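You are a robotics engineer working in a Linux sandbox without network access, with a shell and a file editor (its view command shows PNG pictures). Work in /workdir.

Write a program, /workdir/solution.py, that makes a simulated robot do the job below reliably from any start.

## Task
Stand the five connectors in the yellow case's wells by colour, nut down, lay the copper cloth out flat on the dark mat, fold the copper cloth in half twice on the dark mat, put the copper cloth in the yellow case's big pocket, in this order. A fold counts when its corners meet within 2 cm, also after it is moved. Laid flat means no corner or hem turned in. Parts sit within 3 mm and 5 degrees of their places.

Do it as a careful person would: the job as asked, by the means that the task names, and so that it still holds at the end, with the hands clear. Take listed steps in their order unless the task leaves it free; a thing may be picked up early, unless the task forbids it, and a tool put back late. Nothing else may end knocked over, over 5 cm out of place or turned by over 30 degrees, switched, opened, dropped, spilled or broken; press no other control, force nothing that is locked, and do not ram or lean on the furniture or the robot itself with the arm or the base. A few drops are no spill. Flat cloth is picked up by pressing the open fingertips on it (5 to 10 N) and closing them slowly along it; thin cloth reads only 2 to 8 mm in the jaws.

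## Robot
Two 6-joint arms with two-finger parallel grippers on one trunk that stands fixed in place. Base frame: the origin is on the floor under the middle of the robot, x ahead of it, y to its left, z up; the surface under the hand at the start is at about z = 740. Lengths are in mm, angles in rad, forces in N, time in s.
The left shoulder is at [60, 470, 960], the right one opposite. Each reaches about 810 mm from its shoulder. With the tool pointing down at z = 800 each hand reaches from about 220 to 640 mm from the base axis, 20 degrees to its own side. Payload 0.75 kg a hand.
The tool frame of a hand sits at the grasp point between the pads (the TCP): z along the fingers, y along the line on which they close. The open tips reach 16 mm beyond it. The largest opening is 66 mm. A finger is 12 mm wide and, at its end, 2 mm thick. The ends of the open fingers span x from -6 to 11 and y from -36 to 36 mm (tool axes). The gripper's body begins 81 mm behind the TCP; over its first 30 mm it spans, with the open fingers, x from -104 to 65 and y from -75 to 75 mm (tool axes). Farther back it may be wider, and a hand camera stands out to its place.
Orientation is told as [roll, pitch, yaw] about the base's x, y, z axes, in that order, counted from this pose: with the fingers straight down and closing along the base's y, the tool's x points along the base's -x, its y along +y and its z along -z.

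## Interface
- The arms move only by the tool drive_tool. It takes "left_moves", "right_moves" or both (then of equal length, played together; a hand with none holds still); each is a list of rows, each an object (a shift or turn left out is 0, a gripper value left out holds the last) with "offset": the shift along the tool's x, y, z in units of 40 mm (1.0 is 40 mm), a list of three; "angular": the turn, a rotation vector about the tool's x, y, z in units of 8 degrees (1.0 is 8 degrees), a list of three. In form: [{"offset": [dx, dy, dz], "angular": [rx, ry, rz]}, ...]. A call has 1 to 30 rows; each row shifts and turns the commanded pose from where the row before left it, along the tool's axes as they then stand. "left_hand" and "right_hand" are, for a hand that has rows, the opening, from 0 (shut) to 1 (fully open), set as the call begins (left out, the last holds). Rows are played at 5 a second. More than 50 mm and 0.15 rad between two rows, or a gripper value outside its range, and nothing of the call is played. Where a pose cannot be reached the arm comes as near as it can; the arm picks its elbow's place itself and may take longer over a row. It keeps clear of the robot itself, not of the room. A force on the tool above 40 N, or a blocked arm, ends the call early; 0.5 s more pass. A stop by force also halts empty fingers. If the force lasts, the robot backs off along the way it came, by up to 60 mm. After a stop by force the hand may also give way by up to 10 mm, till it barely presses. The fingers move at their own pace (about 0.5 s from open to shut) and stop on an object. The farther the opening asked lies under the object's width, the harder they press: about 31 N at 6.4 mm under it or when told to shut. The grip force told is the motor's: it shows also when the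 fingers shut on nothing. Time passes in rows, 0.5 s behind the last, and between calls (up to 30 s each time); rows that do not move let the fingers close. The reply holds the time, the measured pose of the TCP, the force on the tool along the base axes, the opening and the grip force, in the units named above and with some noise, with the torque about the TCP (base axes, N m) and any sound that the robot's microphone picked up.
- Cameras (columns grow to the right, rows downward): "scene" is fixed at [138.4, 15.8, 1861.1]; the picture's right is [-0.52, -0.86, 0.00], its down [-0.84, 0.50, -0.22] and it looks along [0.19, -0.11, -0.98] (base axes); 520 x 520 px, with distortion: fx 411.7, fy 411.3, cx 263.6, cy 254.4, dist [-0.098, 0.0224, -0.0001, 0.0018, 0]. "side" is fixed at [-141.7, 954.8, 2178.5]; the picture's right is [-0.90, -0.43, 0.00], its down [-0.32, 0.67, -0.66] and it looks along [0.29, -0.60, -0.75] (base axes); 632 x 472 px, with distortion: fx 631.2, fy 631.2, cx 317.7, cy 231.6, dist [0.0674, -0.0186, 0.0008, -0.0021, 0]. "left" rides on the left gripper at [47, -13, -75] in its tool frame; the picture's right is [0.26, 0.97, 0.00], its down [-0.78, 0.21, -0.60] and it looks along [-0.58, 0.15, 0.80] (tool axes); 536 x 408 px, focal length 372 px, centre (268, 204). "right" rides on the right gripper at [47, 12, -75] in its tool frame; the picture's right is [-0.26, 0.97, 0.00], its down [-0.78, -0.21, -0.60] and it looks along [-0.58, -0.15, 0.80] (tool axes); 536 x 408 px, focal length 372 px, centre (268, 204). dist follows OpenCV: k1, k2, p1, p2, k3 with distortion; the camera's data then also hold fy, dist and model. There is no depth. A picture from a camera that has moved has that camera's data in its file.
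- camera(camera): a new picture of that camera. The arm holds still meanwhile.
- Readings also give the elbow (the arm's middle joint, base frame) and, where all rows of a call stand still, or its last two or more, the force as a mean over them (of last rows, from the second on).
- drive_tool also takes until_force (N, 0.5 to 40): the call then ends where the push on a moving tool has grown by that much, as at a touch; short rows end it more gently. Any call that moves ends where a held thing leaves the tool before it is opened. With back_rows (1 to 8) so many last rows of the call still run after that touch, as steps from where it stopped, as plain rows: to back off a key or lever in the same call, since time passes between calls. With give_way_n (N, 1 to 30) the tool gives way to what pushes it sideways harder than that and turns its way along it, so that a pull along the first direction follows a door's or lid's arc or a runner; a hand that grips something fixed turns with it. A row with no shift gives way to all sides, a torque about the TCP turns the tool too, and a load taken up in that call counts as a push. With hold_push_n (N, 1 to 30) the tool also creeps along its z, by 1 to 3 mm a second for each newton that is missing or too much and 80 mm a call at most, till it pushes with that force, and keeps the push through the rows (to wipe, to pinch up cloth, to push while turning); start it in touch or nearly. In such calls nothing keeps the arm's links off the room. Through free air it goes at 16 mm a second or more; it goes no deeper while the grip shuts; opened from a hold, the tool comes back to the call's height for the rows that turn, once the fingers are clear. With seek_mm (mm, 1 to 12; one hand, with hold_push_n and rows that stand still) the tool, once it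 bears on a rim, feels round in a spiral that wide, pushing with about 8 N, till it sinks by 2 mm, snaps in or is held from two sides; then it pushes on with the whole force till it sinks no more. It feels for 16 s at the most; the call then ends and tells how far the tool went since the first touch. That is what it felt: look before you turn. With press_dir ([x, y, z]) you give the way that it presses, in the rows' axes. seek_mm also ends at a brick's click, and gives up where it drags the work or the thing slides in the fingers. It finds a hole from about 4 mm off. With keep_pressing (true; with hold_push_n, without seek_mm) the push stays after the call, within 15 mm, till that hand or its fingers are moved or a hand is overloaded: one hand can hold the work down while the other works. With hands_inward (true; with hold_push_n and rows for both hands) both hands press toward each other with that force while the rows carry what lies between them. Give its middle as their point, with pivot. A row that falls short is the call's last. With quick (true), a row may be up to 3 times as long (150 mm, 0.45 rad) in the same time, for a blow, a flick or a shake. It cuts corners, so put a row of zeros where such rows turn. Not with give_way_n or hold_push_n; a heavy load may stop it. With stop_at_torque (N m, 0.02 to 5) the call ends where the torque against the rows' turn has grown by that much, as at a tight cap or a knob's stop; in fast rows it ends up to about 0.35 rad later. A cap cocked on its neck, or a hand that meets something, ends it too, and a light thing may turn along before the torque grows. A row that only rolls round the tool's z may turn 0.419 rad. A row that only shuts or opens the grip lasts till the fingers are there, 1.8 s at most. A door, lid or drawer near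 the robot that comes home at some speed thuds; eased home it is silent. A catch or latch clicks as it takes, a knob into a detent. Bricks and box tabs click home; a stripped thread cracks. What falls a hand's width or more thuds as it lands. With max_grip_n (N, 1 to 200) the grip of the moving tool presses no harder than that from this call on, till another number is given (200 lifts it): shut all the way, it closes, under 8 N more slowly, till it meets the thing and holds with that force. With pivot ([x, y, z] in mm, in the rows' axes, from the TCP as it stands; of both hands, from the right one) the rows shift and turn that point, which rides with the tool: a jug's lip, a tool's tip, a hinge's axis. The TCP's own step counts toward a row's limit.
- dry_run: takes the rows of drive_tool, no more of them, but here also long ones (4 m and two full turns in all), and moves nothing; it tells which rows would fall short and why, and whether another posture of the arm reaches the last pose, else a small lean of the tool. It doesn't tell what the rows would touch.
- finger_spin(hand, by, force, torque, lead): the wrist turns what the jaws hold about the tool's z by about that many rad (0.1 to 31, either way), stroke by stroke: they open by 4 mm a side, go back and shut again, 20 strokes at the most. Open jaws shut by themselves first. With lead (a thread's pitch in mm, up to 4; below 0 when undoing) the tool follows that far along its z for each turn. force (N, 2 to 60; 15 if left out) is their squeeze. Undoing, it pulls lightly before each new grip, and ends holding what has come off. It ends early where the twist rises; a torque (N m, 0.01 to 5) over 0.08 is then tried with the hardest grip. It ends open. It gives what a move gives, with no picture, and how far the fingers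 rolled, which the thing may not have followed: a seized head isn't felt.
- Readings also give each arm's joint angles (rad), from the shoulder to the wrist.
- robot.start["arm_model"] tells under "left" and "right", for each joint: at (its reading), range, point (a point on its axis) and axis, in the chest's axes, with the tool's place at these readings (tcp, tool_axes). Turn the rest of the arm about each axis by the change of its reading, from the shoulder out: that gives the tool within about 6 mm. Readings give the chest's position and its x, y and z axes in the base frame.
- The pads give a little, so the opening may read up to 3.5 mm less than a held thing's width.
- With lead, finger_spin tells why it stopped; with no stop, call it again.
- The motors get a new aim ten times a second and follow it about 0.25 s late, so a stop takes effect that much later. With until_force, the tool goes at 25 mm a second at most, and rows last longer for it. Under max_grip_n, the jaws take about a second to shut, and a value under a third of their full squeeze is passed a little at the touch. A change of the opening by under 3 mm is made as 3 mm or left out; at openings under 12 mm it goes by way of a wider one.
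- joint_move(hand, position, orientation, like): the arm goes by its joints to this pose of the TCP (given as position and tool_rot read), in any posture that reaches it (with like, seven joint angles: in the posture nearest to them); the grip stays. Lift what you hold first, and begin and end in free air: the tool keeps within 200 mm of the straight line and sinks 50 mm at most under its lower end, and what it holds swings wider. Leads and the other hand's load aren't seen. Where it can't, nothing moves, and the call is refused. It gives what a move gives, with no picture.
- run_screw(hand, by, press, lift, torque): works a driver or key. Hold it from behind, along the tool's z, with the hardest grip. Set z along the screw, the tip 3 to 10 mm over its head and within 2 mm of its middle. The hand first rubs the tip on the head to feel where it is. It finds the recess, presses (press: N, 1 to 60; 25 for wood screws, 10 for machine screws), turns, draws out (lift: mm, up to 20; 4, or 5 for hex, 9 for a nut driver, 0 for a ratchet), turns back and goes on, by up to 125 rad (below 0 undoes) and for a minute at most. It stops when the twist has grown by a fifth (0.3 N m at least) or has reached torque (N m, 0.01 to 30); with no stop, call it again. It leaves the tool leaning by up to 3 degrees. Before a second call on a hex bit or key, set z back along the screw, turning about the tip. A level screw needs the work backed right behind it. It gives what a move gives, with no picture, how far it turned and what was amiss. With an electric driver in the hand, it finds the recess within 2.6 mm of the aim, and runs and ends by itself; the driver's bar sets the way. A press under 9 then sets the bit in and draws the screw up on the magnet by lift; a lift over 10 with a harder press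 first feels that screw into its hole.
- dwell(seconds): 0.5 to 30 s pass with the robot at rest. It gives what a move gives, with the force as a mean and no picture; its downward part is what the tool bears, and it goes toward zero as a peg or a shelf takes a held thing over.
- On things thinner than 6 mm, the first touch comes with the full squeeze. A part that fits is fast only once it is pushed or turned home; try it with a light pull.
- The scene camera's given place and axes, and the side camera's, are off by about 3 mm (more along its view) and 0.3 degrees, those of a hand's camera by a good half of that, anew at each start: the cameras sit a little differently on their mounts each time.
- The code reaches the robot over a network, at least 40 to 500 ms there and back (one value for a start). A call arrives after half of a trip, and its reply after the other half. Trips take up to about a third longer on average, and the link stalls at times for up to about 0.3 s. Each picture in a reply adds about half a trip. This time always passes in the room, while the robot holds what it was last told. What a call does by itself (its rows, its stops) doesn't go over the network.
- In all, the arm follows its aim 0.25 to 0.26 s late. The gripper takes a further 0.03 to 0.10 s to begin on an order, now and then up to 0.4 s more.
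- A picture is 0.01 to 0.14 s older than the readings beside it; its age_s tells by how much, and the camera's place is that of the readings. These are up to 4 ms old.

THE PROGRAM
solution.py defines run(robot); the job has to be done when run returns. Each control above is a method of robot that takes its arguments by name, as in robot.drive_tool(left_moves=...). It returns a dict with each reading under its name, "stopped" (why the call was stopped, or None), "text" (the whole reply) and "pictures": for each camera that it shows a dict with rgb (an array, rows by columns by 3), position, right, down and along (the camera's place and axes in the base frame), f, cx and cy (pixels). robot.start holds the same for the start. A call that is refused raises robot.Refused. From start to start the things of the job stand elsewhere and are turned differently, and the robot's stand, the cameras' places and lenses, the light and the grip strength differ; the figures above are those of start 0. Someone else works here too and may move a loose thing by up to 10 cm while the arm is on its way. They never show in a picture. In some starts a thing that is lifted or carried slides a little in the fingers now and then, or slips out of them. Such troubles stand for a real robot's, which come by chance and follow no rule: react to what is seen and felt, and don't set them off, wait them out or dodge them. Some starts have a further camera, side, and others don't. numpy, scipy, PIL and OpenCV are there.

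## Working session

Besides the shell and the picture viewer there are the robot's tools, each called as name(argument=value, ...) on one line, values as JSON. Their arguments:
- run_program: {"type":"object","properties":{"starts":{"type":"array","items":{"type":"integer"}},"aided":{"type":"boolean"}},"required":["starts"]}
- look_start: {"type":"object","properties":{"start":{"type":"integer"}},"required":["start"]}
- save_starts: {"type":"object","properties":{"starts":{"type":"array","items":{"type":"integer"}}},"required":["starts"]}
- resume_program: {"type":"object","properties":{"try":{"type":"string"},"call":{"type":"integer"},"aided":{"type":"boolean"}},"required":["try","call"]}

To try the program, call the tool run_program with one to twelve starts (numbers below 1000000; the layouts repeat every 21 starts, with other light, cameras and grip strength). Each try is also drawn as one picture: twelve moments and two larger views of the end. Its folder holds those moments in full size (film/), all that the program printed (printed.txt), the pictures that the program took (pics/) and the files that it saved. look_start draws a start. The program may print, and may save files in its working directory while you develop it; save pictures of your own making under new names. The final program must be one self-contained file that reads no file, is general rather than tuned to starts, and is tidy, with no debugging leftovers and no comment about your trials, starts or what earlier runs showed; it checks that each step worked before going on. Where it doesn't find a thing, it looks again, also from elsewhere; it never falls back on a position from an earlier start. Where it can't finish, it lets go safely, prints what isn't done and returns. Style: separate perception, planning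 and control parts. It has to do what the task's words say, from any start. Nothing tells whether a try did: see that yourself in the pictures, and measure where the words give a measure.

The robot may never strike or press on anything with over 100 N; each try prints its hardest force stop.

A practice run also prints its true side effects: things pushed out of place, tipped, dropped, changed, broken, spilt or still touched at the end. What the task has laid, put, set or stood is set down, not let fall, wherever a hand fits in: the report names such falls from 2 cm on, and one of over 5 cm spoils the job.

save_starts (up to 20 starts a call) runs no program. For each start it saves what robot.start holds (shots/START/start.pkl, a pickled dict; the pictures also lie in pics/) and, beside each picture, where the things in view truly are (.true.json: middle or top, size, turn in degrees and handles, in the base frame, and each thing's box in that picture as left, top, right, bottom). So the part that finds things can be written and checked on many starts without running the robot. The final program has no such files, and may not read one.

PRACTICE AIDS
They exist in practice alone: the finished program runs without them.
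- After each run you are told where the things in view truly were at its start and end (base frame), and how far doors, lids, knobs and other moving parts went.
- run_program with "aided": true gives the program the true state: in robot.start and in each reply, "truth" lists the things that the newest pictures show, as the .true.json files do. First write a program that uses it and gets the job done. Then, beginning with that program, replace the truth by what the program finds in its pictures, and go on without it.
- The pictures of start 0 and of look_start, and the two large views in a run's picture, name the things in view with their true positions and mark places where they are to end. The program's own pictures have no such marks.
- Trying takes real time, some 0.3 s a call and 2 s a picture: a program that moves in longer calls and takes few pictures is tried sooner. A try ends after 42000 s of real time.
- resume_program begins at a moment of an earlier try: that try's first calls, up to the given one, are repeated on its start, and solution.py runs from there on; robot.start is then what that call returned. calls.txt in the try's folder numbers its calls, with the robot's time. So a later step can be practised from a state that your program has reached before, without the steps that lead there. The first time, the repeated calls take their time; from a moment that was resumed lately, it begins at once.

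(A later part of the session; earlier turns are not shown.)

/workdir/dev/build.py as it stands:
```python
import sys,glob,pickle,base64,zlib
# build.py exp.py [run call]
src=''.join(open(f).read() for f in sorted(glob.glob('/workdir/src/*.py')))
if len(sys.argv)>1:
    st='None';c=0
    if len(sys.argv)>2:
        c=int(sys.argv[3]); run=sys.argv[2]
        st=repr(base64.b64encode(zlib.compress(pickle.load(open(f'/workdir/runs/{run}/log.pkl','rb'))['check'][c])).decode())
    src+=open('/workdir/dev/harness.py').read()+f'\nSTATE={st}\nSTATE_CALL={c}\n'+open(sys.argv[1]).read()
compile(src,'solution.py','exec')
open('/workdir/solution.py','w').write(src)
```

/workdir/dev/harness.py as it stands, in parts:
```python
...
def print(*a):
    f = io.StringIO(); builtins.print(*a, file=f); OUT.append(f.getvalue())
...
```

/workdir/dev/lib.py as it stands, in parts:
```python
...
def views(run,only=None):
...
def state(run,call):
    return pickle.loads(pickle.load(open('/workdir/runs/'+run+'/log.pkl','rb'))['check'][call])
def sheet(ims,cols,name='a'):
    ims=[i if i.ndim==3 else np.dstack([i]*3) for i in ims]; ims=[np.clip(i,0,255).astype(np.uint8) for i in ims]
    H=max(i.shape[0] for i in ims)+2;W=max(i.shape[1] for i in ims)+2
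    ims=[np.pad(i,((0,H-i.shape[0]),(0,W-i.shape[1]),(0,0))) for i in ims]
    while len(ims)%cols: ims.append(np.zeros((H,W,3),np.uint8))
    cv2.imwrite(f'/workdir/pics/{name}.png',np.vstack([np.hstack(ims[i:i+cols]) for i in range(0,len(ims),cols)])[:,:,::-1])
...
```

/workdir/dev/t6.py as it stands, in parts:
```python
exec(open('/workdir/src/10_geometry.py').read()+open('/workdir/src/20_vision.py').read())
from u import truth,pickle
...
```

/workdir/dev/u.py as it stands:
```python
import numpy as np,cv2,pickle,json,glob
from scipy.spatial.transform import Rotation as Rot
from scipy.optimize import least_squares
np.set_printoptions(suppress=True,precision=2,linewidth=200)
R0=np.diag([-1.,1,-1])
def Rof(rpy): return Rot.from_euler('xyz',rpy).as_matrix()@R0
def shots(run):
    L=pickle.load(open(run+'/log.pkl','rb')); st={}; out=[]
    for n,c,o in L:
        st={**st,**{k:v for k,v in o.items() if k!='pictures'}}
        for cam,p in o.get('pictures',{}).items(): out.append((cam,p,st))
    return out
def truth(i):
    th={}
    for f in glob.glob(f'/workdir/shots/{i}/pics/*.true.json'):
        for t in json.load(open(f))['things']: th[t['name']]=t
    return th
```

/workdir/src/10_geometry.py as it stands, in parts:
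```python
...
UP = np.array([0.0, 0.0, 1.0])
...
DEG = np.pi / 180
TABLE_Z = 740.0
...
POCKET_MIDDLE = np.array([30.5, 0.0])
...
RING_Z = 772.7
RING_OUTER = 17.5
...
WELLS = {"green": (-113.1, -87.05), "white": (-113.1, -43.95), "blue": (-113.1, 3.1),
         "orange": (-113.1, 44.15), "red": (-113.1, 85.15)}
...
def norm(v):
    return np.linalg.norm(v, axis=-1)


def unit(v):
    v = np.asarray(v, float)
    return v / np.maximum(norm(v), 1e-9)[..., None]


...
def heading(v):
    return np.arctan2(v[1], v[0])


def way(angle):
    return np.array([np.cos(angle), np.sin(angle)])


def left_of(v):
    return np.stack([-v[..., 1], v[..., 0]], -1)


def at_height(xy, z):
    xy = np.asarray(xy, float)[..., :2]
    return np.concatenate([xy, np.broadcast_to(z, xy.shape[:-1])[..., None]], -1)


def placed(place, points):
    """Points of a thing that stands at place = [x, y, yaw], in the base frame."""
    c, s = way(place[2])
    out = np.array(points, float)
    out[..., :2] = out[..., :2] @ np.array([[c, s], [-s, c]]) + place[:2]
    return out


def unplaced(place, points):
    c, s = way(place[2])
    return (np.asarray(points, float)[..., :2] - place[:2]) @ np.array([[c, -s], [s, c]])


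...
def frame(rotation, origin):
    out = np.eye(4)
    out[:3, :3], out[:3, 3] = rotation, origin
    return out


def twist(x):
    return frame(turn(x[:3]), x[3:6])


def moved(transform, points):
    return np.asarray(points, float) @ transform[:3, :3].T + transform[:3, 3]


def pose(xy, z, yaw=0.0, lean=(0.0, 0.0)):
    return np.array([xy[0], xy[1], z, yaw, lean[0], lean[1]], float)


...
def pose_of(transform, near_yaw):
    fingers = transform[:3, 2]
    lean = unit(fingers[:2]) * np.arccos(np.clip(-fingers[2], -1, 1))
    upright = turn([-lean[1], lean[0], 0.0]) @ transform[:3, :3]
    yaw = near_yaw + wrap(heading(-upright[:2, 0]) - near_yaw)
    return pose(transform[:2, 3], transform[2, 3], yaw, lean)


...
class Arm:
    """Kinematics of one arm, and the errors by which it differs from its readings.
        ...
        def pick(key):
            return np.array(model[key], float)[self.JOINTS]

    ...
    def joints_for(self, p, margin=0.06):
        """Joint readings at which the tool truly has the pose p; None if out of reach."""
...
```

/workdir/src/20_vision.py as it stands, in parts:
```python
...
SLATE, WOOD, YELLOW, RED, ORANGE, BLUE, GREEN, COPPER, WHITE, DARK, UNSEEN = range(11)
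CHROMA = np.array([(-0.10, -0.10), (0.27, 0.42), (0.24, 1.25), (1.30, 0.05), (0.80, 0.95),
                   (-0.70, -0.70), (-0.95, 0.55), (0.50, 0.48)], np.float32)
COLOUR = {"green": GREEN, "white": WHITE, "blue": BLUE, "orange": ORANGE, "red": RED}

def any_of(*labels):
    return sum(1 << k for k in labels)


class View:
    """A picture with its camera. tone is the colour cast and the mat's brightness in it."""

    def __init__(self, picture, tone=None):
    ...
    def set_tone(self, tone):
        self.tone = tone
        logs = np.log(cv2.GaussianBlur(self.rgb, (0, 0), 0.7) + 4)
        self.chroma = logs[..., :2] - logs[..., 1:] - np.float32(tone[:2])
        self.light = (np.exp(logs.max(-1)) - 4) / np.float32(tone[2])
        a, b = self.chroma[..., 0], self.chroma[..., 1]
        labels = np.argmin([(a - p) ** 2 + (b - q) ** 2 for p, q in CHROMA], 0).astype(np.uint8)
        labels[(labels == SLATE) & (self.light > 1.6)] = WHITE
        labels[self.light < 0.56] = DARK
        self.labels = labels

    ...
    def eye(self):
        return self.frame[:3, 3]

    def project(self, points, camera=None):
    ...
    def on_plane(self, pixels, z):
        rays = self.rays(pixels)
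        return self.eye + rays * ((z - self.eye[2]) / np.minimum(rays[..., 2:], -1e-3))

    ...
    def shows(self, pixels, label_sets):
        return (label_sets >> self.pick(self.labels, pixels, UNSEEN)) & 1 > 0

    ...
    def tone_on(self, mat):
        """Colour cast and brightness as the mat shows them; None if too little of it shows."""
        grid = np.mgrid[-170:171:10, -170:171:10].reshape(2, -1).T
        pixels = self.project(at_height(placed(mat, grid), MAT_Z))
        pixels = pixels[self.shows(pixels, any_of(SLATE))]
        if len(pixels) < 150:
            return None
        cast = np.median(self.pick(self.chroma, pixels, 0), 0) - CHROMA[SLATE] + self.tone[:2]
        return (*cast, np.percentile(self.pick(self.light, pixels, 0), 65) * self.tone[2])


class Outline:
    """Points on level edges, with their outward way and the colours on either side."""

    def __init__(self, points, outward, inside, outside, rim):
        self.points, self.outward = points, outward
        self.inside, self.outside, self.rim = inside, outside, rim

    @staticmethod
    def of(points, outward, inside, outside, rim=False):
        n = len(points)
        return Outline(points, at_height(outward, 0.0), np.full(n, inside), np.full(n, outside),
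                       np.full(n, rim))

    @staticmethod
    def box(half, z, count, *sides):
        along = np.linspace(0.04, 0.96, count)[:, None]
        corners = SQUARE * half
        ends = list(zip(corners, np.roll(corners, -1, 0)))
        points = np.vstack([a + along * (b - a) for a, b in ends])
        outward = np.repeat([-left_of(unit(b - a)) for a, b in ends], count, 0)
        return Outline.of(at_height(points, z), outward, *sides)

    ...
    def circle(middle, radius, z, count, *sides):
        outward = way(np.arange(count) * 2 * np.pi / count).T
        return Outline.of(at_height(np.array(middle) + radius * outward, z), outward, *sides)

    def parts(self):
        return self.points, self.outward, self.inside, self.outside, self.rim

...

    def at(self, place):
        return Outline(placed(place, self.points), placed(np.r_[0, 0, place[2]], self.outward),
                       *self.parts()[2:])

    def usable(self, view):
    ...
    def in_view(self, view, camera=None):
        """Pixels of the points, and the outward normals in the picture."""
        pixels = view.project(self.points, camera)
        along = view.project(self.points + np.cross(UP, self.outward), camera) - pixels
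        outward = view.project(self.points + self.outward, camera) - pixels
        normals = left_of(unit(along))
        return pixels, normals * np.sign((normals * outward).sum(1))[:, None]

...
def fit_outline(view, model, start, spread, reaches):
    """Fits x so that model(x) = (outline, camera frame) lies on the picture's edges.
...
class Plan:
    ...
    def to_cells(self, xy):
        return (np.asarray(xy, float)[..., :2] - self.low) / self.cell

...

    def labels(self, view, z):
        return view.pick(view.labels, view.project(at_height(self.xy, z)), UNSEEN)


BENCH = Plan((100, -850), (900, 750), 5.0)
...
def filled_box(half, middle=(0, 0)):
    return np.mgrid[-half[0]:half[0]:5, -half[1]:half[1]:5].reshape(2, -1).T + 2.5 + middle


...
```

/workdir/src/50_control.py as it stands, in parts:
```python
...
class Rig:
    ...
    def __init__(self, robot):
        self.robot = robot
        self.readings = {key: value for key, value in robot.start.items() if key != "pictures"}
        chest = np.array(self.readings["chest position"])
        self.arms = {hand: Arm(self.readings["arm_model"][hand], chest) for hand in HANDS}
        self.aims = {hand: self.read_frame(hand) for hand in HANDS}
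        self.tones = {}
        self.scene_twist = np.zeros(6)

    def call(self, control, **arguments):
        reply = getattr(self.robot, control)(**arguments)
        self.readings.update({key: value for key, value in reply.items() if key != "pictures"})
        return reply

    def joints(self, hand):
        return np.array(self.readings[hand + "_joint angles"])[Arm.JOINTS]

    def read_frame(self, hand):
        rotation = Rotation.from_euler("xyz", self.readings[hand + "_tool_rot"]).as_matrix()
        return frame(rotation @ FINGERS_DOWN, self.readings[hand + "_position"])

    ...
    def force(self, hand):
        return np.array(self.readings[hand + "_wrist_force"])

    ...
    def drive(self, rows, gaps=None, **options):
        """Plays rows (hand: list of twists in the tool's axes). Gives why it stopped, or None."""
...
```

```bash
cd /workdir/dev; cat > e6.py <<'E'
def experiment(job):
    rig=job.rig; R=rig.arms['right']; REC=[]; cmd=[rig.read_frame('right')]
    def go(tag,deltas,**o):
        rows=[np.r_[0,0,0,cmd[0][:3,:3].T@np.array(d,float)] if len(d)==3 else np.array(d) for d in deltas]
        rig.drive({'right':rows},**o)
        for s in rows: cmd[0]=cmd[0]@twist(s)
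        note(tag)
    def note(tag): REC.append((tag,cmd[0].copy(),rig.read_frame('right'),rig.joints('right'),rig.readings['clock'],rig.force('right')))
    a=rig.pose('right'); b=pose((370,-380),890,80*DEG)
    go('start',rig.rows('right',[a+(b-a)*k/14 for k in range(1,15)],cmd[0]))
    for k in range(3): rig.call('dwell',seconds=.5); note('dwell')
    for k in range(3): go('zero',[(0,0,0)])
    for ax in range(3):
        for s,n in((1,6),(-1,12),(1,6)):
            for k in range(n): go('step%d'%ax,[np.eye(3)[ax]*s*1.5])
        go('zero',[(0,0,0)]*3)
    for k in range(2):
        for j in range(4): go('down',[(0,0,-4)]*2)
        go('zero',[(0,0,0)]*3)
        go('up',[(0,0,8)]*4); go('zero',[(0,0,0)]*3)
    for d in ((30,0,0),(-30,0,0),(0,30,0),(0,-30,0)):
        go('jump',[d]); rig.call('dwell',seconds=.5); note('dwell'); go('zero',[(0,0,0)]); go('zero',[(0,0,0)]*3)
    for k in range(3): go('push',[(0,0,0)]*3,hold_push_n=5)
    go('zero',[(0,0,0)]); go('up',[(0,0,8)]*4); go('zero',[(0,0,0)]*3)
    go('until',[(0,0,-4)]*4,until_force=5); go('zero',[(0,0,0)]*3)
    pickle.dump(REC,open('rec.pkl','wb'))
E
python3 build.py e6.py
```

```text
(no output)
```

run_program(starts=[3,4], aided=true)

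```text
start 3: the program ran to its end; ended at 109 s after 120 calls; force stops 0; side effects: none; picture: runs/010_start3/film.png
truly, at the start (base frame, mm): red attenuator middle [417.0, -635.0, 768.0], turned -1.0 degrees; orange attenuator middle [291.0, -512.0, 768.0], turned -87.0 degrees; blue attenuator middle [296.0, -447.0, 768.0], turned 178.0 degrees; white finned load middle [381.0, -587.0, 769.0], turned -72.0 degrees; green stub aerial middle [304.0, -318.0, 780.0], turned 170.0 degrees; copper cloth middle [471.0, 295.0, 761.0], its own corners [[546.0, 360.0, 749.0], [461.0, 302.0, 741.0], [380.0, 218.0, 741.0], [530.0, 288.0, 752.0]], 17% lying open; dark mat top [480.0, -80.0, 742.0], turned -90.0 degrees; yellow case's big pocket top [515.0, -425.0, 744.0], turned -90.0 degrees; yellow case middle [485.0, -425.0, 757.0], turned -90.0 degrees
truly, at the end (base frame, mm): red attenuator middle [417.0, -635.0, 768.0], turned -1.0 degrees; orange attenuator middle [291.0, -512.0, 768.0], turned -87.0 degrees; blue attenuator middle [296.0, -447.0, 768.0], turned 178.0 degrees; white finned load middle [381.0, -587.0, 769.0], turned -72.0 degrees; green stub aerial middle [304.0, -318.0, 780.0], turned 170.0 degrees; copper cloth middle [471.0, 295.0, 761.0], its own corners [[546.0, 360.0, 749.0], [461.0, 302.0, 741.0], [380.0, 218.0, 741.0], [530.0, 288.0, 752.0]], 17% lying open; dark mat top [480.0, -80.0, 742.0], turned -90.0 degrees; yellow case's big pocket top [515.0, -425.0, 744.0], turned -90.0 degrees; yellow case middle [485.0, -425.0, 757.0], turned -90.0 degrees

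start 4: the program ran to its end; ended at 117 s after 120 calls; force stops 0; side effects: none; picture: runs/010_start4/film.png
truly, at the start (base frame, mm): red attenuator middle [281.0, -480.0, 768.0], turned -136.0 degrees; orange attenuator middle [445.0, -532.0, 768.0], turned -56.0 degrees; blue attenuator middle [289.0, -280.0, 768.0], turned -80.0 degrees; white finned load middle [378.0, -529.0, 769.0], turned -111.0 degrees; green stub aerial middle [286.0, -369.0, 780.0], turned -108.0 degrees; copper cloth middle [451.0, 274.0, 759.0], its own corners [[503.0, 358.0, 750.0], [448.0, 287.0, 741.0], [364.0, 184.0, 741.0], [534.0, 336.0, 741.0]], 24% lying open; dark mat top [480.0, -30.0, 742.0], turned -90.0 degrees; yellow case's big pocket top [515.0, -375.0, 744.0], turned -90.0 degrees; yellow case middle [485.0, -375.0, 757.0], turned -90.0 degrees
truly, at the end (base frame, mm): red attenuator middle [281.0, -480.0, 768.0], turned -136.0 degrees; orange attenuator middle [445.0, -532.0, 768.0], turned -56.0 degrees; blue attenuator middle [289.0, -280.0, 768.0], turned -80.0 degrees; white finned load middle [378.0, -529.0, 769.0], turned -111.0 degrees; green stub aerial middle [286.0, -369.0, 780.0], turned -108.0 degrees; copper cloth middle [451.0, 274.0, 759.0], its own corners [[503.0, 358.0, 750.0], [448.0, 287.0, 741.0], [364.0, 184.0, 741.0], [534.0, 336.0, 741.0]], 24% lying open; dark mat top [480.0, -30.0, 742.0], turned -90.0 degrees; yellow case's big pocket top [515.0, -375.0, 744.0], turned -90.0 degrees; yellow case middle [485.0, -375.0, 757.0], turned -90.0 degrees
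```

```bash
cd /workdir/dev; cat > t9.py <<'E'
from lib import *
run=sys.argv[1]
R=pickle.load(open(f'/workdir/runs/{run}/rec.pkl','rb'))
r=state(run,1)['rig']['readings']; A=Arm(r['arm_model']['right'],np.array(r['chest position']))
out=[]
for i,(tag,c,m,q,t,F) in enumerate(R):
    qc=A.joints_for(pose_of(c,0),0); qm=A.joints_for(pose_of(m,0),0)
    out.append((tag,c[:3,3],m[:3,3],qc,qm))
    if len(sys.argv)>2 and eval(sys.argv[2]): print(i,tag,np.round(c[:3,3]-R[0][1][:3,3],1),np.round(m[:3,3]-R[0][1][:3,3],1),np.round((qm-qc)*1000).astype(int))
W=1500;im=np.full((6*150+3*100,W,3),255,np.uint8)
n=len(out); X=(np.arange(n)*(W-20)/n+10).astype(int)
def plot(y0,h,a,b,scale):
    mid=np.median(a)
    for s,col in((a,(0,0,255)),(b,(255,0,0))):
        P=np.c_[X,np.clip(y0+h/2-(s-mid)*scale,y0,y0+h)].astype(np.int32); cv2.polylines(im,[P],False,col,1)
        for p in P: cv2.circle(im,tuple(p),2,col,-1)
    cv2.line(im,(0,y0),(W,y0),(0,0,0))
for k in range(3): plot(k*100,100,np.array([o[1][k] for o in out]),np.array([o[2][k] for o in out]),3)
for k in range(6): plot(300+k*150,150,np.array([o[3][k] for o in out]),np.array([o[4][k] for o in out]),1500)
for i in range(0,n,5): cv2.putText(im,out[i][0],(X[i],im.shape[0]-5),0,.4,(0,0,0),1)
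sheet([im],1)
E
python3 t9.py 010_start3 "i<34 or i>80"
```

```text
0 start [0. 0. 0.] [-0.3 -1.8  2.8] [-4 -6 -3 -3 12 14]
1 dwell [0. 0. 0.] [-0.  -1.6  1.8] [-4 -3 -3 -2  9 12]
2 dwell [0. 0. 0.] [ 0.1 -1.5  1.8] [-3 -3 -4 -2 10 12]
3 dwell [0. 0. 0.] [ 0.2 -1.4  1.8] [-3 -2 -4 -2 10 12]
4 zero [0. 0. 0.] [ 0.2 -1.4  1.8] [-3 -3 -3 -3  8 13]
5 zero [0. 0. 0.] [ 0.2 -1.3  1.8] [-2 -3 -3 -3  8 14]
6 zero [0. 0. 0.] [ 0.3 -1.3  1.8] [-2 -3 -3 -3  8 14]
7 step0 [1.5 0.  0. ] [ 0.2 -1.3  1.4] [-2 -6  2 -2  7 14]
8 step0 [3. 0. 0.] [ 0.1 -1.4  0.1] [ 0 -5  7 -3  5 14]
9 step0 [4.5 0.  0. ] [ 1.8 -1.  -0.1] [ 1 -4  6 -3  5 14]
10 step0 [6. 0. 0.] [ 3.8 -0.4 -0.8] [ 2 -1  5 -3  3 11]
11 step0 [7.5 0.  0. ] [ 5.8  0.2 -0.3] [ 4 -1  3 -4  3 13]
12 step0 [9. 0. 0.] [ 6.   0.2 -0.9] [ 4 -3  7 -3  2 13]
13 step0 [7.5 0.  0. ] [ 6.2  0.2 -0.9] [ 3  2  1 -3  4 12]
14 step0 [6. 0. 0.] [ 6.3  0.2 -0.8] [ 2  6 -5 -3  6 10]
15 step0 [4.5 0.  0. ] [ 6.4  0.3 -0.9] [  1  11 -11  -3   7   9]
16 step0 [3. 0. 0.] [ 5.1 -0.1 -2.3] [  0  16 -11  -4   5   9]
17 step0 [1.5 0.  0. ] [ 4.5 -0.2 -2.2] [ -1  18 -14  -4   6   8]
18 step0 [0. 0. 0.] [ 2.9 -0.6 -2.5] [ -2  18 -13  -4   5   7]
19 step0 [-1.5  0.   0. ] [ 1.6 -0.8 -2.3] [ -3  18 -14  -4   5   6]
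20 step0 [-3.  0.  0.] [ 0.3 -0.4 -1.4] [ -3  15 -14  -3   6   6]
21 step0 [-4.5  0.   0. ] [-1.3 -0.7 -1.8] [ -3  17 -15  -4   7   6]
22 step0 [-6.  0.  0.] [-3.5 -0.3 -1.6] [ -1  15 -13  -4   7   6]
23 step0 [-7.5  0.   0. ] [-4.6 -0.2 -1.3] [ -1  16 -15  -4   9   6]
24 step0 [-9.  0.  0.] [-6.9 -0.8 -1.9] [ -2  14 -11  -4   6   5]
25 step0 [-7.5  0.   0. ] [-6.9 -0.7 -1.9] [ 0  9 -4 -5  3  8]
26 step0 [-6.  0.  0.] [-6.8 -0.6 -1.9] [ 1  5  1 -5  1  9]
27 step0 [-4.5  0.   0. ] [-6.8 -0.6 -1.8] [ 3  1  6 -5  1 11]
28 step0 [-3.  0.  0.] [-4.9  0.1 -1.3] [ 4  0  5 -4  0 11]
29 step0 [-1.5  0.   0. ] [-3.3  0.3 -0.7] [ 4 -1  4 -4  2 12]
30 step0 [0. 0. 0.] [-2.9  0.4 -1.2] [ 5 -1  7 -3  1 12]
31 zero [0. 0. 0.] [-2.5  0.7 -1.1] [ 6 -1  6 -4  0 14]
32 step1 [0.  1.5 0. ] [-2.4  0.7 -1.4] [ 1 -1  7 -3  1  8]
33 step1 [0. 3. 0.] [-1.9  1.2 -1.3] [-2 -1  6 -3  0  7]
81 zero [0. 0. 0.] [-1.7 -0.7 -5.2] [ 0 16  1 -1  2  3]
82 down [ 0.  0. -8.] [ 2.5  0.2 -5. ] [ -2  -1 -11   1   8  -1]
83 down [  0.   0. -16.] [  4.2   1.1 -12.7] [ -1   1 -15   1   6   0]
84 down [  0.   0. -24.] [  2.4   0.6 -20. ] [-1 -6 -8  1  7  0]
85 down [  0.   0. -32.] [  2.4   0.4 -27.9] [ 0 -7 -9 -2  8  2]
86 zero [  0.   0. -32.] [  2.2   0.4 -28.1] [ 0 -6 -9 -1  9  2]
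87 up [0. 0. 0.] [-4.1 -1.5 -6.2] [ 0 12  9 -2  0  2]
88 zero [0. 0. 0.] [-3.9 -1.4 -5.8] [ 0 12  8 -2  2  2]
89 down [ 0.  0. -8.] [ 0.7 -0.  -5.6] [ 0 -5 -4 -1  5  2]
90 down [  0.   0. -16.] [  2.    0.5 -11.3] [ 0 -8 -8 -1  9  3]
91 down [  0.   0. -24.] [  3.    0.7 -20.8] [  0  -3 -10  -1   5   2]
92 down [  0.   0. -32.] [  3.4   0.8 -28.4] [  0  -3 -12  -2   7   4]
93 zero [  0.   0. -32.] [  3.2   0.7 -28.6] [  0  -2 -12  -1   9   2]
94 up [0. 0. 0.] [-3.1 -0.8 -6. ] [ 0 16  3  0  4  1]
95 zero [0. 0. 0.] [-2.6 -0.6 -5.4] [ 1 15  2 -1  4  3]
96 jump [30.  0.  0.] [27.4  1.4 -0.2] [ 6 -3  5  0  4  7]
97 dwell [30.  0.  0.] [29.4  2.1 -0.4] [ 6  4 -4  0  5  6]
98 zero [30.  0.  0.] [29.6  2.1 -0.4] [ 6  4 -4  0  5  6]
99 zero [30.  0.  0.] [29.8  2.1 -0.3] [ 6  5 -5  0  6  7]
100 jump [0. 0. 0.] [ 5.7  0.6 -2.6] [ -3  27 -25  -1   8   0]
101 dwell [0. 0. 0.] [ 4.9  0.6 -3.1] [ -2  26 -21  -1   6   1]
102 zero [0. 0. 0.] [ 4.8  0.6 -3.1] [ -2  26 -21  -1   6   1]
103 zero [0. 0. 0.] [ 4.6  0.6 -3.1] [ -2  25 -20  -1   6   1]
104 jump [ 0. 30.  0.] [-0.9 28.8 -1.9] [-2  4  3 -1  0 -1]
105 dwell [ 0. 30.  0.] [-0.6 28.9 -1.8] [-2  4  1 -1  1 -1]
106 zero [ 0. 30.  0.] [-0.4 29.  -1.7] [-1  4  2 -2 -1  0]
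107 zero [ 0. 30.  0.] [-0.  29.2 -1.5] [-1  5  0 -2  0  0]
108 jump [0. 0. 0.] [ 4.7  2.5 -2.9] [  4  27 -23  -1   7   7]
109 dwell [0. 0. 0.] [ 4.5  2.4 -3. ] [  3  26 -22  -1   6   7]
110 zero [0. 0. 0.] [ 4.4  2.3 -3. ] [  3  26 -22  -1   6   7]
111 zero [0. 0. 0.] [ 4.3  2.3 -3. ] [  3  25 -21  -1   6   7]
112 push [0. 0. 0.] [ 5.   2.6 -5.1] [  3  26 -13   0 -12   7]
113 push [0. 0. 0.] [ 5.9  2.5 -9.4] [  2  32  -4   1 -36   5]
114 push [0. 0. 0.] [  5.7   2.7 -15.8] [  3  45   5   1 -58   6]
115 zero [0. 0. 0.] [  5.6   2.6 -16. ] [  3  45   6   1 -59   6]
116 up [ 0.  0. 32.] [-0.1  0.9  5.6] [  3  60  27   0 -64   3]
117 zero [ 0.  0. 32.] [-0.3  0.9  6.3] [  3  58  27   0 -61   3]
118 until [ 0.  0. 16.] [5.7 2.4 1.1] [  2  41   6  -1 -55   5]
119 zero [ 0.  0. 16.] [5.5 2.3 0.8] [  2  41   8  -1 -56   5]
```

View /workdir/pics/a.png

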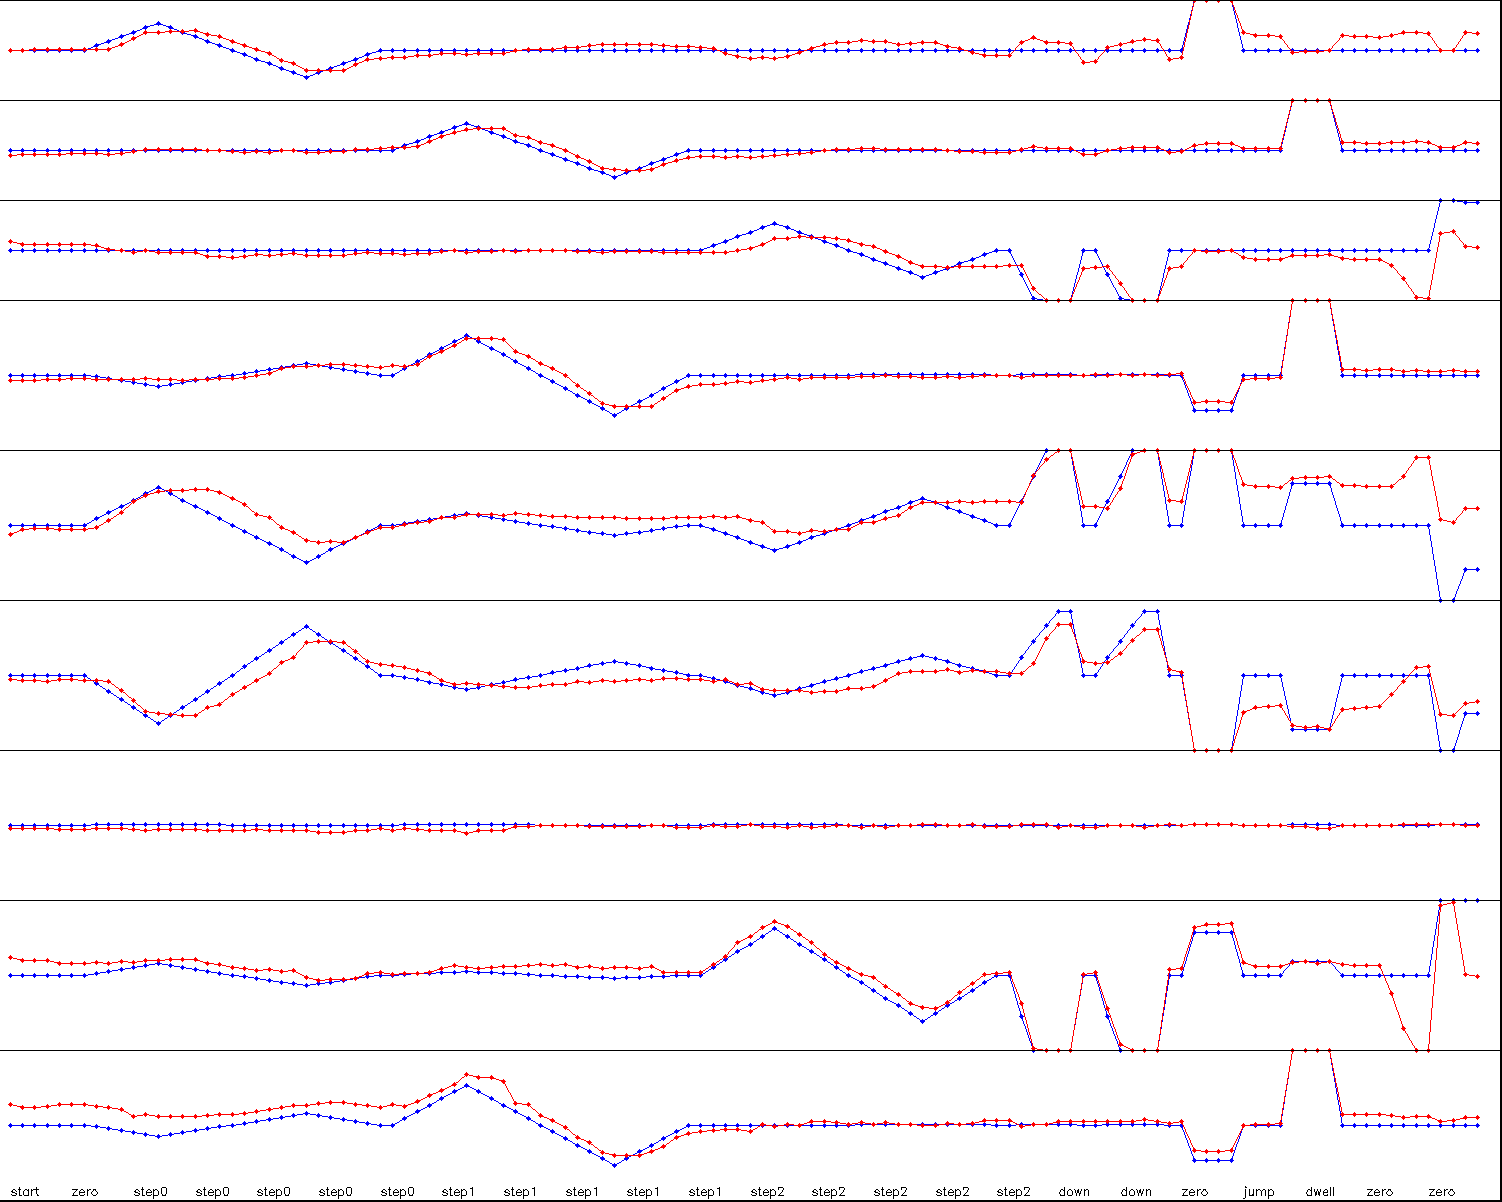

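```bash
cd /workdir/dev; cat > t10.py <<'E'
from lib import *
im=np.full((700,900,3),40,np.uint8)
def dot(ab,col):
    x=np.clip(350+ab[:,0]*220,0,899).astype(int); y=np.clip(450-ab[:,1]*220,0,699).astype(int); im[y,x]=col
for run,i,last in (('008_start1',1,39),('008_start2',2,39),('008_start4',4,39),('008_start5',5,39),('008_start6',6,39),('008_start7',7,39),('009_start3',3,66),('009_start0',0,39)):
    st=state(run,38); t=truth(i); off=st['job']['case'][:2]-t['yellow case']['centre'][:2]
    V=views(run,lambda d:d['camera']=='right' and 21<d['call']<last)
    for v in V:
        for k in (WOOD,):
            m=ndimage.binary_erosion(v.labels==k,iterations=3); dot(v.chroma[m][::300],(150,110,60))
        px=v.project(at_height(placed(st['job']['case'],filled_box((100,100),POCKET_MIDDLE)),744)); ok=v.shows(px,any_of(YELLOW)); dot(v.pick(v.chroma,px[ok][::8],0),(255,255,0))
        for n,col,h0,h1,r in (('red attenuator',(255,0,0),30,45,10),('orange attenuator',(255,140,0),30,45,10),('blue attenuator',(60,100,255),30,45,10),('white finned load',(255,255,255),32,55,16),('green stub aerial',(0,255,0),25,70,6.5)):
            p=np.r_[t[n]['centre'][:2]+off,740]; a=heading(v.eye-p)
            P=np.array([np.r_[p[:2]+r*way(a+b),740+h] for b in np.linspace(-.9,.9,9) for h in np.linspace(h0,h1,6)])
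            if (p-v.eye)@v.frame[:3,2]<50 or norm(p-v.eye)>350: continue
            px=v.project(P); ok=~v.shows(px,any_of(DARK,UNSEEN))
            if ok.mean()>.95: dot(v.pick(v.chroma,px[ok],0),col)
for k in np.arange(-1.5,2.6,.5):
    cv2.putText(im,str(k),(int(350+k*220),695),0,.4,(200,200,200)); cv2.putText(im,str(k),(0,int(450-k*220)),0,.4,(200,200,200))
sheet([cv2.dilate(im,np.ones((2,2)))],1)
E
python3 t10.py
```

```text
Traceback (most recent call last):
  File "/workdir/dev/t10.py", line 16, in <module>
    px=v.project(P); ok=~v.shows(px,any_of(DARK,UNSEEN))
                         ~~~~~~~^^^^^^^^^^^^^^^^^^^^^^^^
  File "<string>", line 294, in shows
OverflowError: Python integer 1536 out of bounds for uint8
```

View /workdir/pics/a.png

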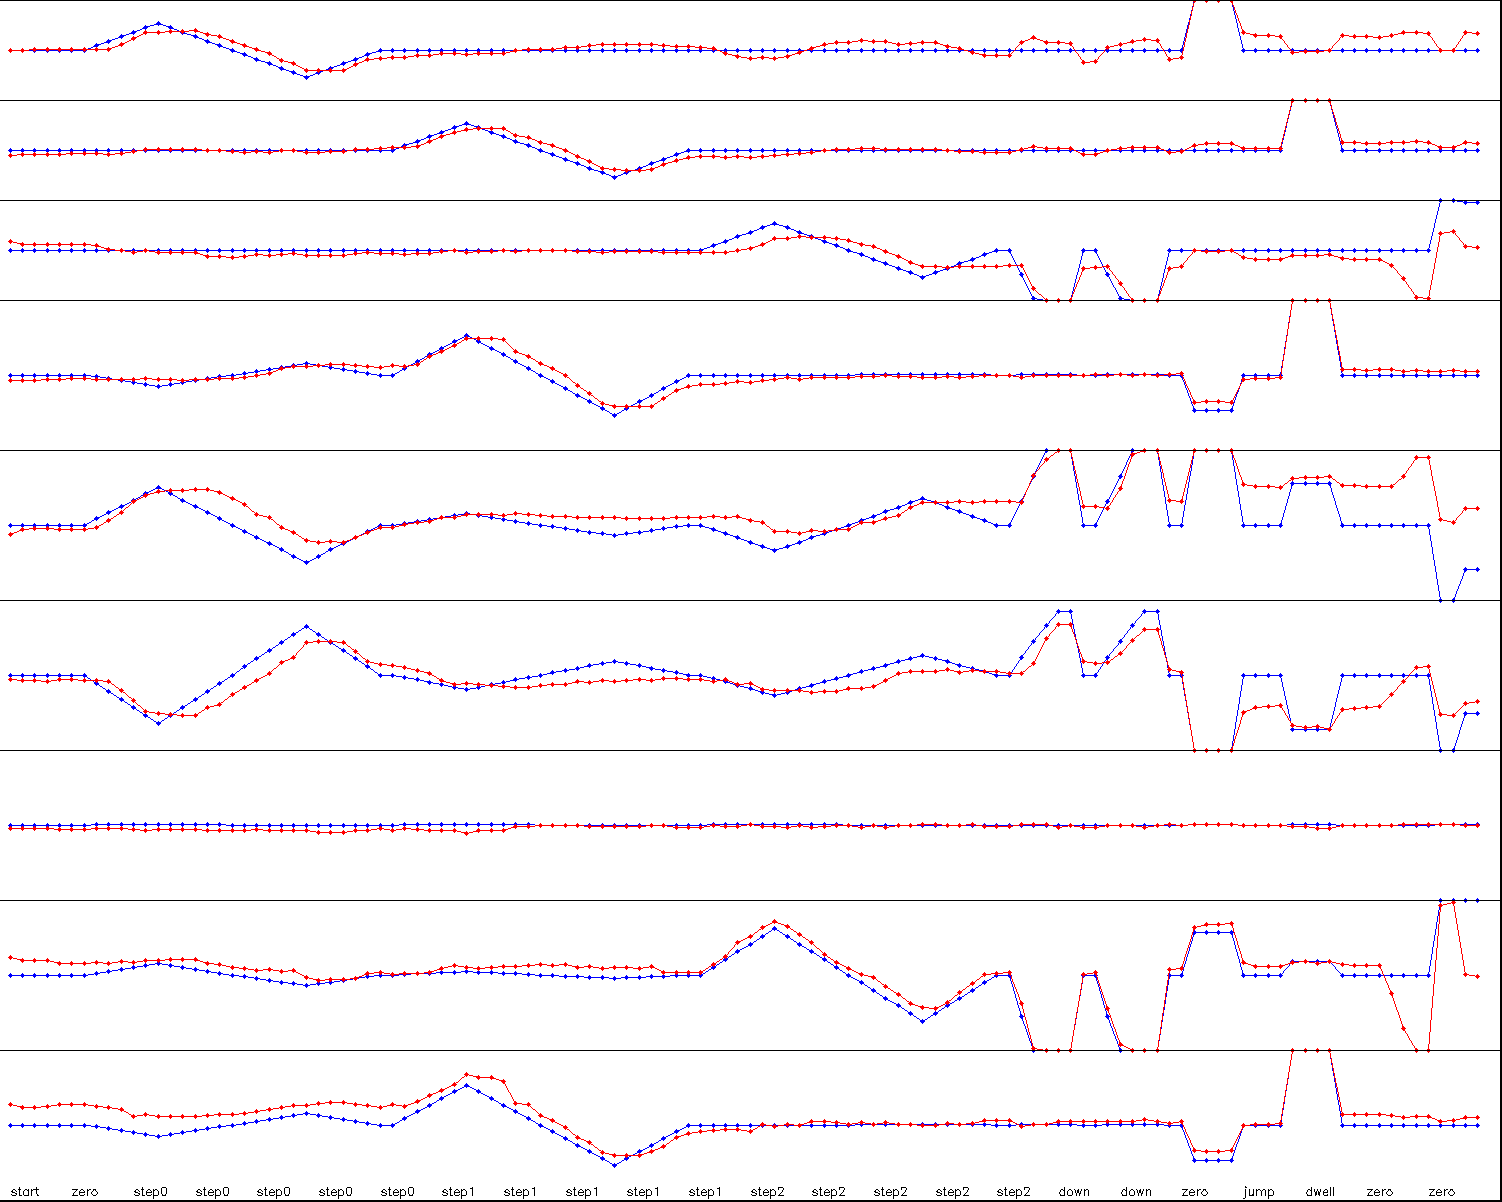

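```bash
cd /workdir/dev; sed -i 's/return (label_sets >> self.pick(self.labels, pixels, UNSEEN)) & 1 > 0/return (label_sets >> self.pick(self.labels, pixels, UNSEEN).astype(int)) \& 1 > 0/' ../src/20_vision.py; python3 t10.py && echo ok
```

```text
ok
```

View /workdir/pics/a.png

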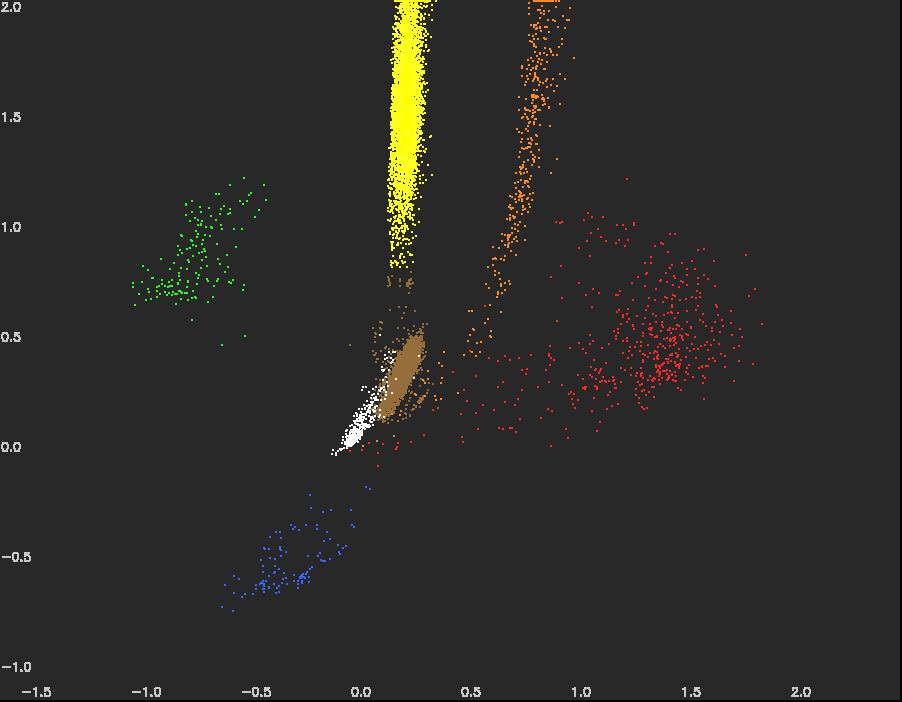

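```bash
cd /workdir/src; python3 - <<'E'
s=open('20_vision.py').read()
s=s.replace('''CHROMA = np.array([(-0.10, -0.10), (0.27, 0.42), (0.24, 1.25), (1.30, 0.05), (0.80, 0.95),
                   (-0.70, -0.70), (-0.95, 0.55), (0.50, 0.48)], np.float32)
''','''SLATE_CHROMA = (-0.10, -0.10)
# What the labels look like, as log(red / green) and log(green / blue).
SAMPLES = [(SLATE, SLATE_CHROMA), (WOOD, (0.27, 0.42)), (COPPER, (0.50, 0.48)),
           (YELLOW, (0.24, 1.25)), (YELLOW, (0.22, 1.9)), (RED, (1.30, 0.05)), (RED, (1.35, 0.6)),
           (ORANGE, (0.78, 0.95)), (ORANGE, (0.8, 1.4)), (ORANGE, (0.85, 2.0)),
           (BLUE, (-0.70, -0.70)), (BLUE, (-0.35, -0.62)), (GREEN, (-0.95, 0.55)), (GREEN, (-0.6, 1.0))]
''')
s=s.replace('''    return sum(1 << k for k in labels)
''','''    return sum(1 << k for k in labels)


def none_of(*labels):
    return any_of(*range(UNSEEN)) & ~any_of(*labels)
''')
s=s.replace('''        labels = np.argmin([(a - p) ** 2 + (b - q) ** 2 for p, q in CHROMA], 0).astype(np.uint8)
        labels[(labels == SLATE) & (self.light > 1.6)] = WHITE
        labels[self.light < 0.56] = DARK
''','''        nearest = np.argmin([(a - p) ** 2 + (b - q) ** 2 for _, (p, q) in SAMPLES], 0)
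        labels = np.array([label for label, _ in SAMPLES], np.uint8)[nearest]
        labels[(labels == SLATE) & (self.light > 1.6)] = WHITE
        labels[self.light < np.where(np.isin(labels, (RED, BLUE, GREEN)), 0.35, 0.56)] = DARK
''')
s=s.replace("- CHROMA[SLATE] +","- SLATE_CHROMA +")
s=s.replace('''    """Points on level edges, with their outward way and the colours on either side."""

    def __init__(self, points, outward, inside, outside, rim):
        self.points, self.outward = points, outward
        self.inside, self.outside, self.rim = inside, outside, rim

    @staticmethod
    def of(points, outward, inside, outside, rim=False):
        n = len(points)
        return Outline(points, at_height(outward, 0.0), np.full(n, inside), np.full(n, outside),
                       np.full(n, rim))
''','''    """Points on edges, with the ways outward and along, and the colours on either side."""

    def __init__(self, points, outward, along, inside, outside, rim=False):
        self.points, self.outward, self.along = points, outward, along
        self.inside, self.outside, self.rim = (np.broadcast_to(part, len(points))
                                               for part in (inside, outside, rim))

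    @staticmethod
    def level(points, outward, *sides):
        return Outline(points, at_height(outward, 0.0), at_height(left_of(outward), 0.0), *sides)
''').replace("Outline.of(","Outline.level(")
s=s.replace("return self.points, self.outward, self.inside, self.outside, self.rim","return self.points, self.outward, self.along, self.inside, self.outside, self.rim")
s=s.replace('''    def at(self, place):
        return Outline(placed(place, self.points), placed(np.r_[0, 0, place[2]], self.outward),
                       *self.parts()[2:])
''','''    def moved(self, transform):
        rotation = transform[:3, :3].T
        return Outline(moved(transform, self.points), self.outward @ rotation, self.along @ rotation,
                       *self.parts()[3:])

    def at(self, place):
        return self.moved(twist(np.r_[0, 0, place[2], place[:2], 0]))
''')
s=s.replace("along = view.project(self.points + np.cross(UP, self.outward), camera) - pixels","along = view.project(self.points + self.along, camera) - pixels")
open('20_vision.py','w').write(s)
E
cat > 30_connectors.py <<'E'


# ======================================================================================
# Perception: the connectors
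# ======================================================================================

METAL = any_of(SLATE, WHITE)


class Connector:
    """A connector's shape, in a frame with its origin under the nut and z along it.

    body and cap are stacks of circles (height, radius): the coloured part and the metal end.
    """

    STANDING = np.array([1e-4, 1e-4, 1e-4, 10, 10, 1e-2])
    HELD = np.array([0.02, 0.15, 1e-4, 4, 0.7, 4])
    SEATED = np.array([0.05, 0.05, 1e-4, 3, 3, 10])

    def __init__(self, name, body, cap, grip_height):
        self.name, self.label = name, COLOUR[name]
        self.body, self.cap, self.grip_height = np.array(body, float), cap, grip_height
        self.length = max(height for height, _ in body + cap)
        self.radius = self.body[:, 1].max()

    @staticmethod
    def silhouette(view, where, circles, count):
        """Points round the stack as the camera sees it, their outward ways, and the hull's pixels."""
        ring = way(np.arange(40) * np.pi / 20).T
        points = np.vstack([at_height(ring * radius, height) for height, radius in circles])
        pixels = view.project(moved(where, points)).astype(np.float32)
        hull = cv2.convexHull(pixels, returnPoints=False)[:, 0]
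        closed = np.r_[hull, hull[0]]
        steps = np.diff(pixels[closed], axis=0)
        run = np.r_[0, np.cumsum(norm(steps))]
        stations = (np.arange(count) + 0.5) / count * run[-1]
        rim = np.stack([np.interp(stations, run, points[closed, k]) for k in range(3)], 1)
        normals = -left_of(unit(steps[np.searchsorted(run, stations) - 1]))
        to_own = view.frame[:3, :2].T @ where[:3, :3]
        return rim, normals @ to_own, left_of(normals) @ to_own, pixels[hull]

    def outline(self, view, where):
        """The edges that show in this view, in the connector's own frame."""
        *body, _ = self.silhouette(view, where, self.body, 60)
        if self.label == WHITE:
            outline = Outline(*body, METAL, none_of(SLATE, WHITE))
            return outline[outline.points[:, 2] > 38]
        outline = Outline(*body, any_of(self.label), none_of(self.label, DARK))
        if not self.cap:
            return outline
        *cap, hull = self.silhouette(view, where, self.cap, 40)
        cap = Outline(*cap, METAL, none_of(SLATE, WHITE))
        free = [cv2.pointPolygonTest(hull, tuple(p), True) < -2
                for p in view.project(moved(where, outline.points))]
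        return outline[np.array(free)] + cap[cap.points[:, 2] > 51]

    def fit(self, view, where, spread, reaches=(8, 4, 3)):
        """Fits the connector's frame to the picture. Gives it and the share of edges that agree."""
        pivot = frame(np.eye(3), self.grip_height * UP)
        outline = self.outline(view, where)

        def place(x):
            return where @ pivot @ twist(x) @ np.linalg.inv(pivot)

        fit = fit_outline(view, lambda x: (outline.moved(place(x)), view.frame), np.zeros(6),
                          spread, reaches)
        if not fit:
            return where, 0.0
        x, (found, pixels, normals) = fit
        misses = ((view.project(moved(place(x), outline.points[found])) - pixels) * normals).sum(1)
        return place(x), (np.abs(misses) < 1.5).sum() / len(found)

    def best_shift(self, view, where, shifts):
        """The frame, shifted by one of shifts, in which the outline best finds its colours."""
        outline = self.outline(view, where).moved(where)
        score = np.ones((len(shifts), len(outline.points)), bool)
        for side, labels in ((-1.5, outline.inside), (1.5, outline.outside)):
            score &= view.shows(view.project(outline.points + side * outline.outward + shifts[:, None]), labels)
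        return frame(np.eye(3), shifts[score.sum(1).argmax()]) @ where, score.mean(1).max()

    def patches(self, view, z):
        """Places at the height z where a patch of this colour and about this width shows."""
        mask = cv2.morphologyEx((view.labels == self.label).astype(np.uint8), cv2.MORPH_CLOSE, np.ones((3, 3)))
        depth = cv2.distanceTransform(np.pad(mask, 1), cv2.DIST_L2, 5)[1:-1, 1:-1]
        rows, columns = np.nonzero((depth == ndimage.maximum_filter(depth, 15)) & (depth > 1.3))
        places = view.on_plane(np.c_[columns, rows], z)
        widths = depth[rows, columns] * ((places - view.eye) @ view.frame[:3, 2]) / view.focal[0]
        least = 0.6 if self.label == WHITE else 0.12
        fitting = (widths > least * self.radius) & (widths < 1.8 * self.radius) & BENCH.holds(places)
        kept = []
        for place in places[fitting][np.argsort(-widths[fitting])]:
            if all(norm(place - other) > 15 for other in kept):
                kept.append(place)
        return kept[:8]

    def find_standing(self, view, case):
        """Where it stands on the table, and the share of its edges that show; None if it doesn't."""
        shifts = at_height(np.mgrid[-21:22:1.5, -21:22:1.5].reshape(2, -1).T, 0.0)
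        best = None
        for place in self.patches(view, TABLE_Z + self.body[:, 0].mean()):
            ring = view.on_plane(view.project(place), RING_Z)
            if norm(unplaced(case, ring) - WELLS[self.name]) < RING_OUTER + 4:
                continue
            where, share = self.best_shift(view, frame(np.eye(3), at_height(place, TABLE_Z)), shifts)
            if share > 0.3:
                where, share = self.fit(view, where, self.STANDING, (5, 3))
                if share > (best[1] if best else 0.45):
                    best = where[:2, 3], share
        return best


SLEEVE, PLUG_END = [(28, 10), (46, 10), (47, 9)], [(47, 8), (56, 8)]
CONNECTORS = {c.name: c for c in (
    Connector("white", [(30, 16), (54, 16), (56, 16)], [], 49),
    Connector("blue", SLEEVE, PLUG_END, 47),
    Connector("orange", SLEEVE, PLUG_END, 47),
    Connector("red", SLEEVE, PLUG_END, 47),
    Connector("green", [(19, 8.5), (40, 8.4), (76, 6), (79, 5.2), (80, 4)], [], 50))}
E
python3 - <<'E'
s=open('/workdir/src/20_vision.py').read()
s=s.replace('''    def labels(self, view, z):
        return view.pick''','''    def holds(self, xy):
        cells = self.to_cells(xy)
        return ((cells >= 0) & (cells <= np.array(self.shape[::-1]) - 1)).all(-1)

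    def labels(self, view, z):
        return view.pick''')
open('/workdir/src/20_vision.py','w').write(s)
E
cd ../dev; cat > t11.py <<'E'
from lib import *
FULL={'white':'white finned load','blue':'blue attenuator','orange':'orange attenuator','red':'red attenuator','green':'green stub aerial'}
t0=time.time();n=0
for run,i,last in (('008_start1',1,39),('008_start2',2,39),('008_start4',4,39),('008_start5',5,39),('008_start6',6,39),('008_start7',7,39),('009_start3',3,66)):
    st=state(run,38); t=truth(i); case=st['job']['case']; off=case[:2]-t['yellow case']['centre'][:2]
    for v in views(run,lambda d:(d['camera']=='right' and 21<d['call']<last) or (d['camera']=='scene' and d['call']==38)):
        o=[]
        for k,c in CONNECTORS.items():
            p=np.r_[t[FULL[k]]['centre'][:2]+off,780]; px=v.project(p); vis=(p-v.eye)@v.frame[:3,2]>0 and not v.shows(px[None],any_of(DARK,UNSEEN))[0]
            r=c.find_standing(v,case); n+=1
            if r: o.append('%s %s %.2f'%(k,np.round(r[0]-p[:2],1),r[1]))
            elif vis: o.append('%s MISS@%d'%(k,norm(p-v.eye)))
        if o: print(run[-1],v.call,v.camera[0],' | '.join(o))
print((time.time()-t0)/n)
E
python3 t11.py
```

```text
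1 24 r white [-1.   1.3] 0.86 | orange [-1.4  0.7] 0.85
1 26 r white [ 0.7 -0.9] 0.54 | green [0.2 0. ] 0.65
1 28 r orange [ 0.3 -1.4] 0.63
1 30 r white [315.4 365.5] 0.47
1 34 r white [ 458. 1024.] 0.57Traceback (most recent call last):
  File "/workdir/dev/t11.py", line 10, in <module>
    r=c.find_standing(v,case); n+=1
  File "<string>", line 676, in find_standing
  File "<string>", line 662, in patches
  File "<string>", line 291, in on_plane
  File "<string>", line 287, in rays
cv2.error: OpenCV(4.12.0) /io/opencv/modules/calib3d/src/undistort.dispatch.cpp:347: error: (-215:Assertion failed) CV_IS_MAT(_src) && CV_IS_MAT(_dst) && (_src->rows == 1 || _src->cols == 1) && (_dst->rows == 1 || _dst->cols == 1) && _src->cols + _src->rows - 1 == _dst->rows + _dst->cols - 1 && (CV_MAT_TYPE(_src->type) == CV_32FC2 || CV_MAT_TYPE(_src->type) == CV_64FC2) && (CV_MAT_TYPE(_dst->type) == CV_32FC2 || CV_MAT_TYPE(_dst->type) == CV_64FC2) in function 'cvUndistortPointsInternal'
```

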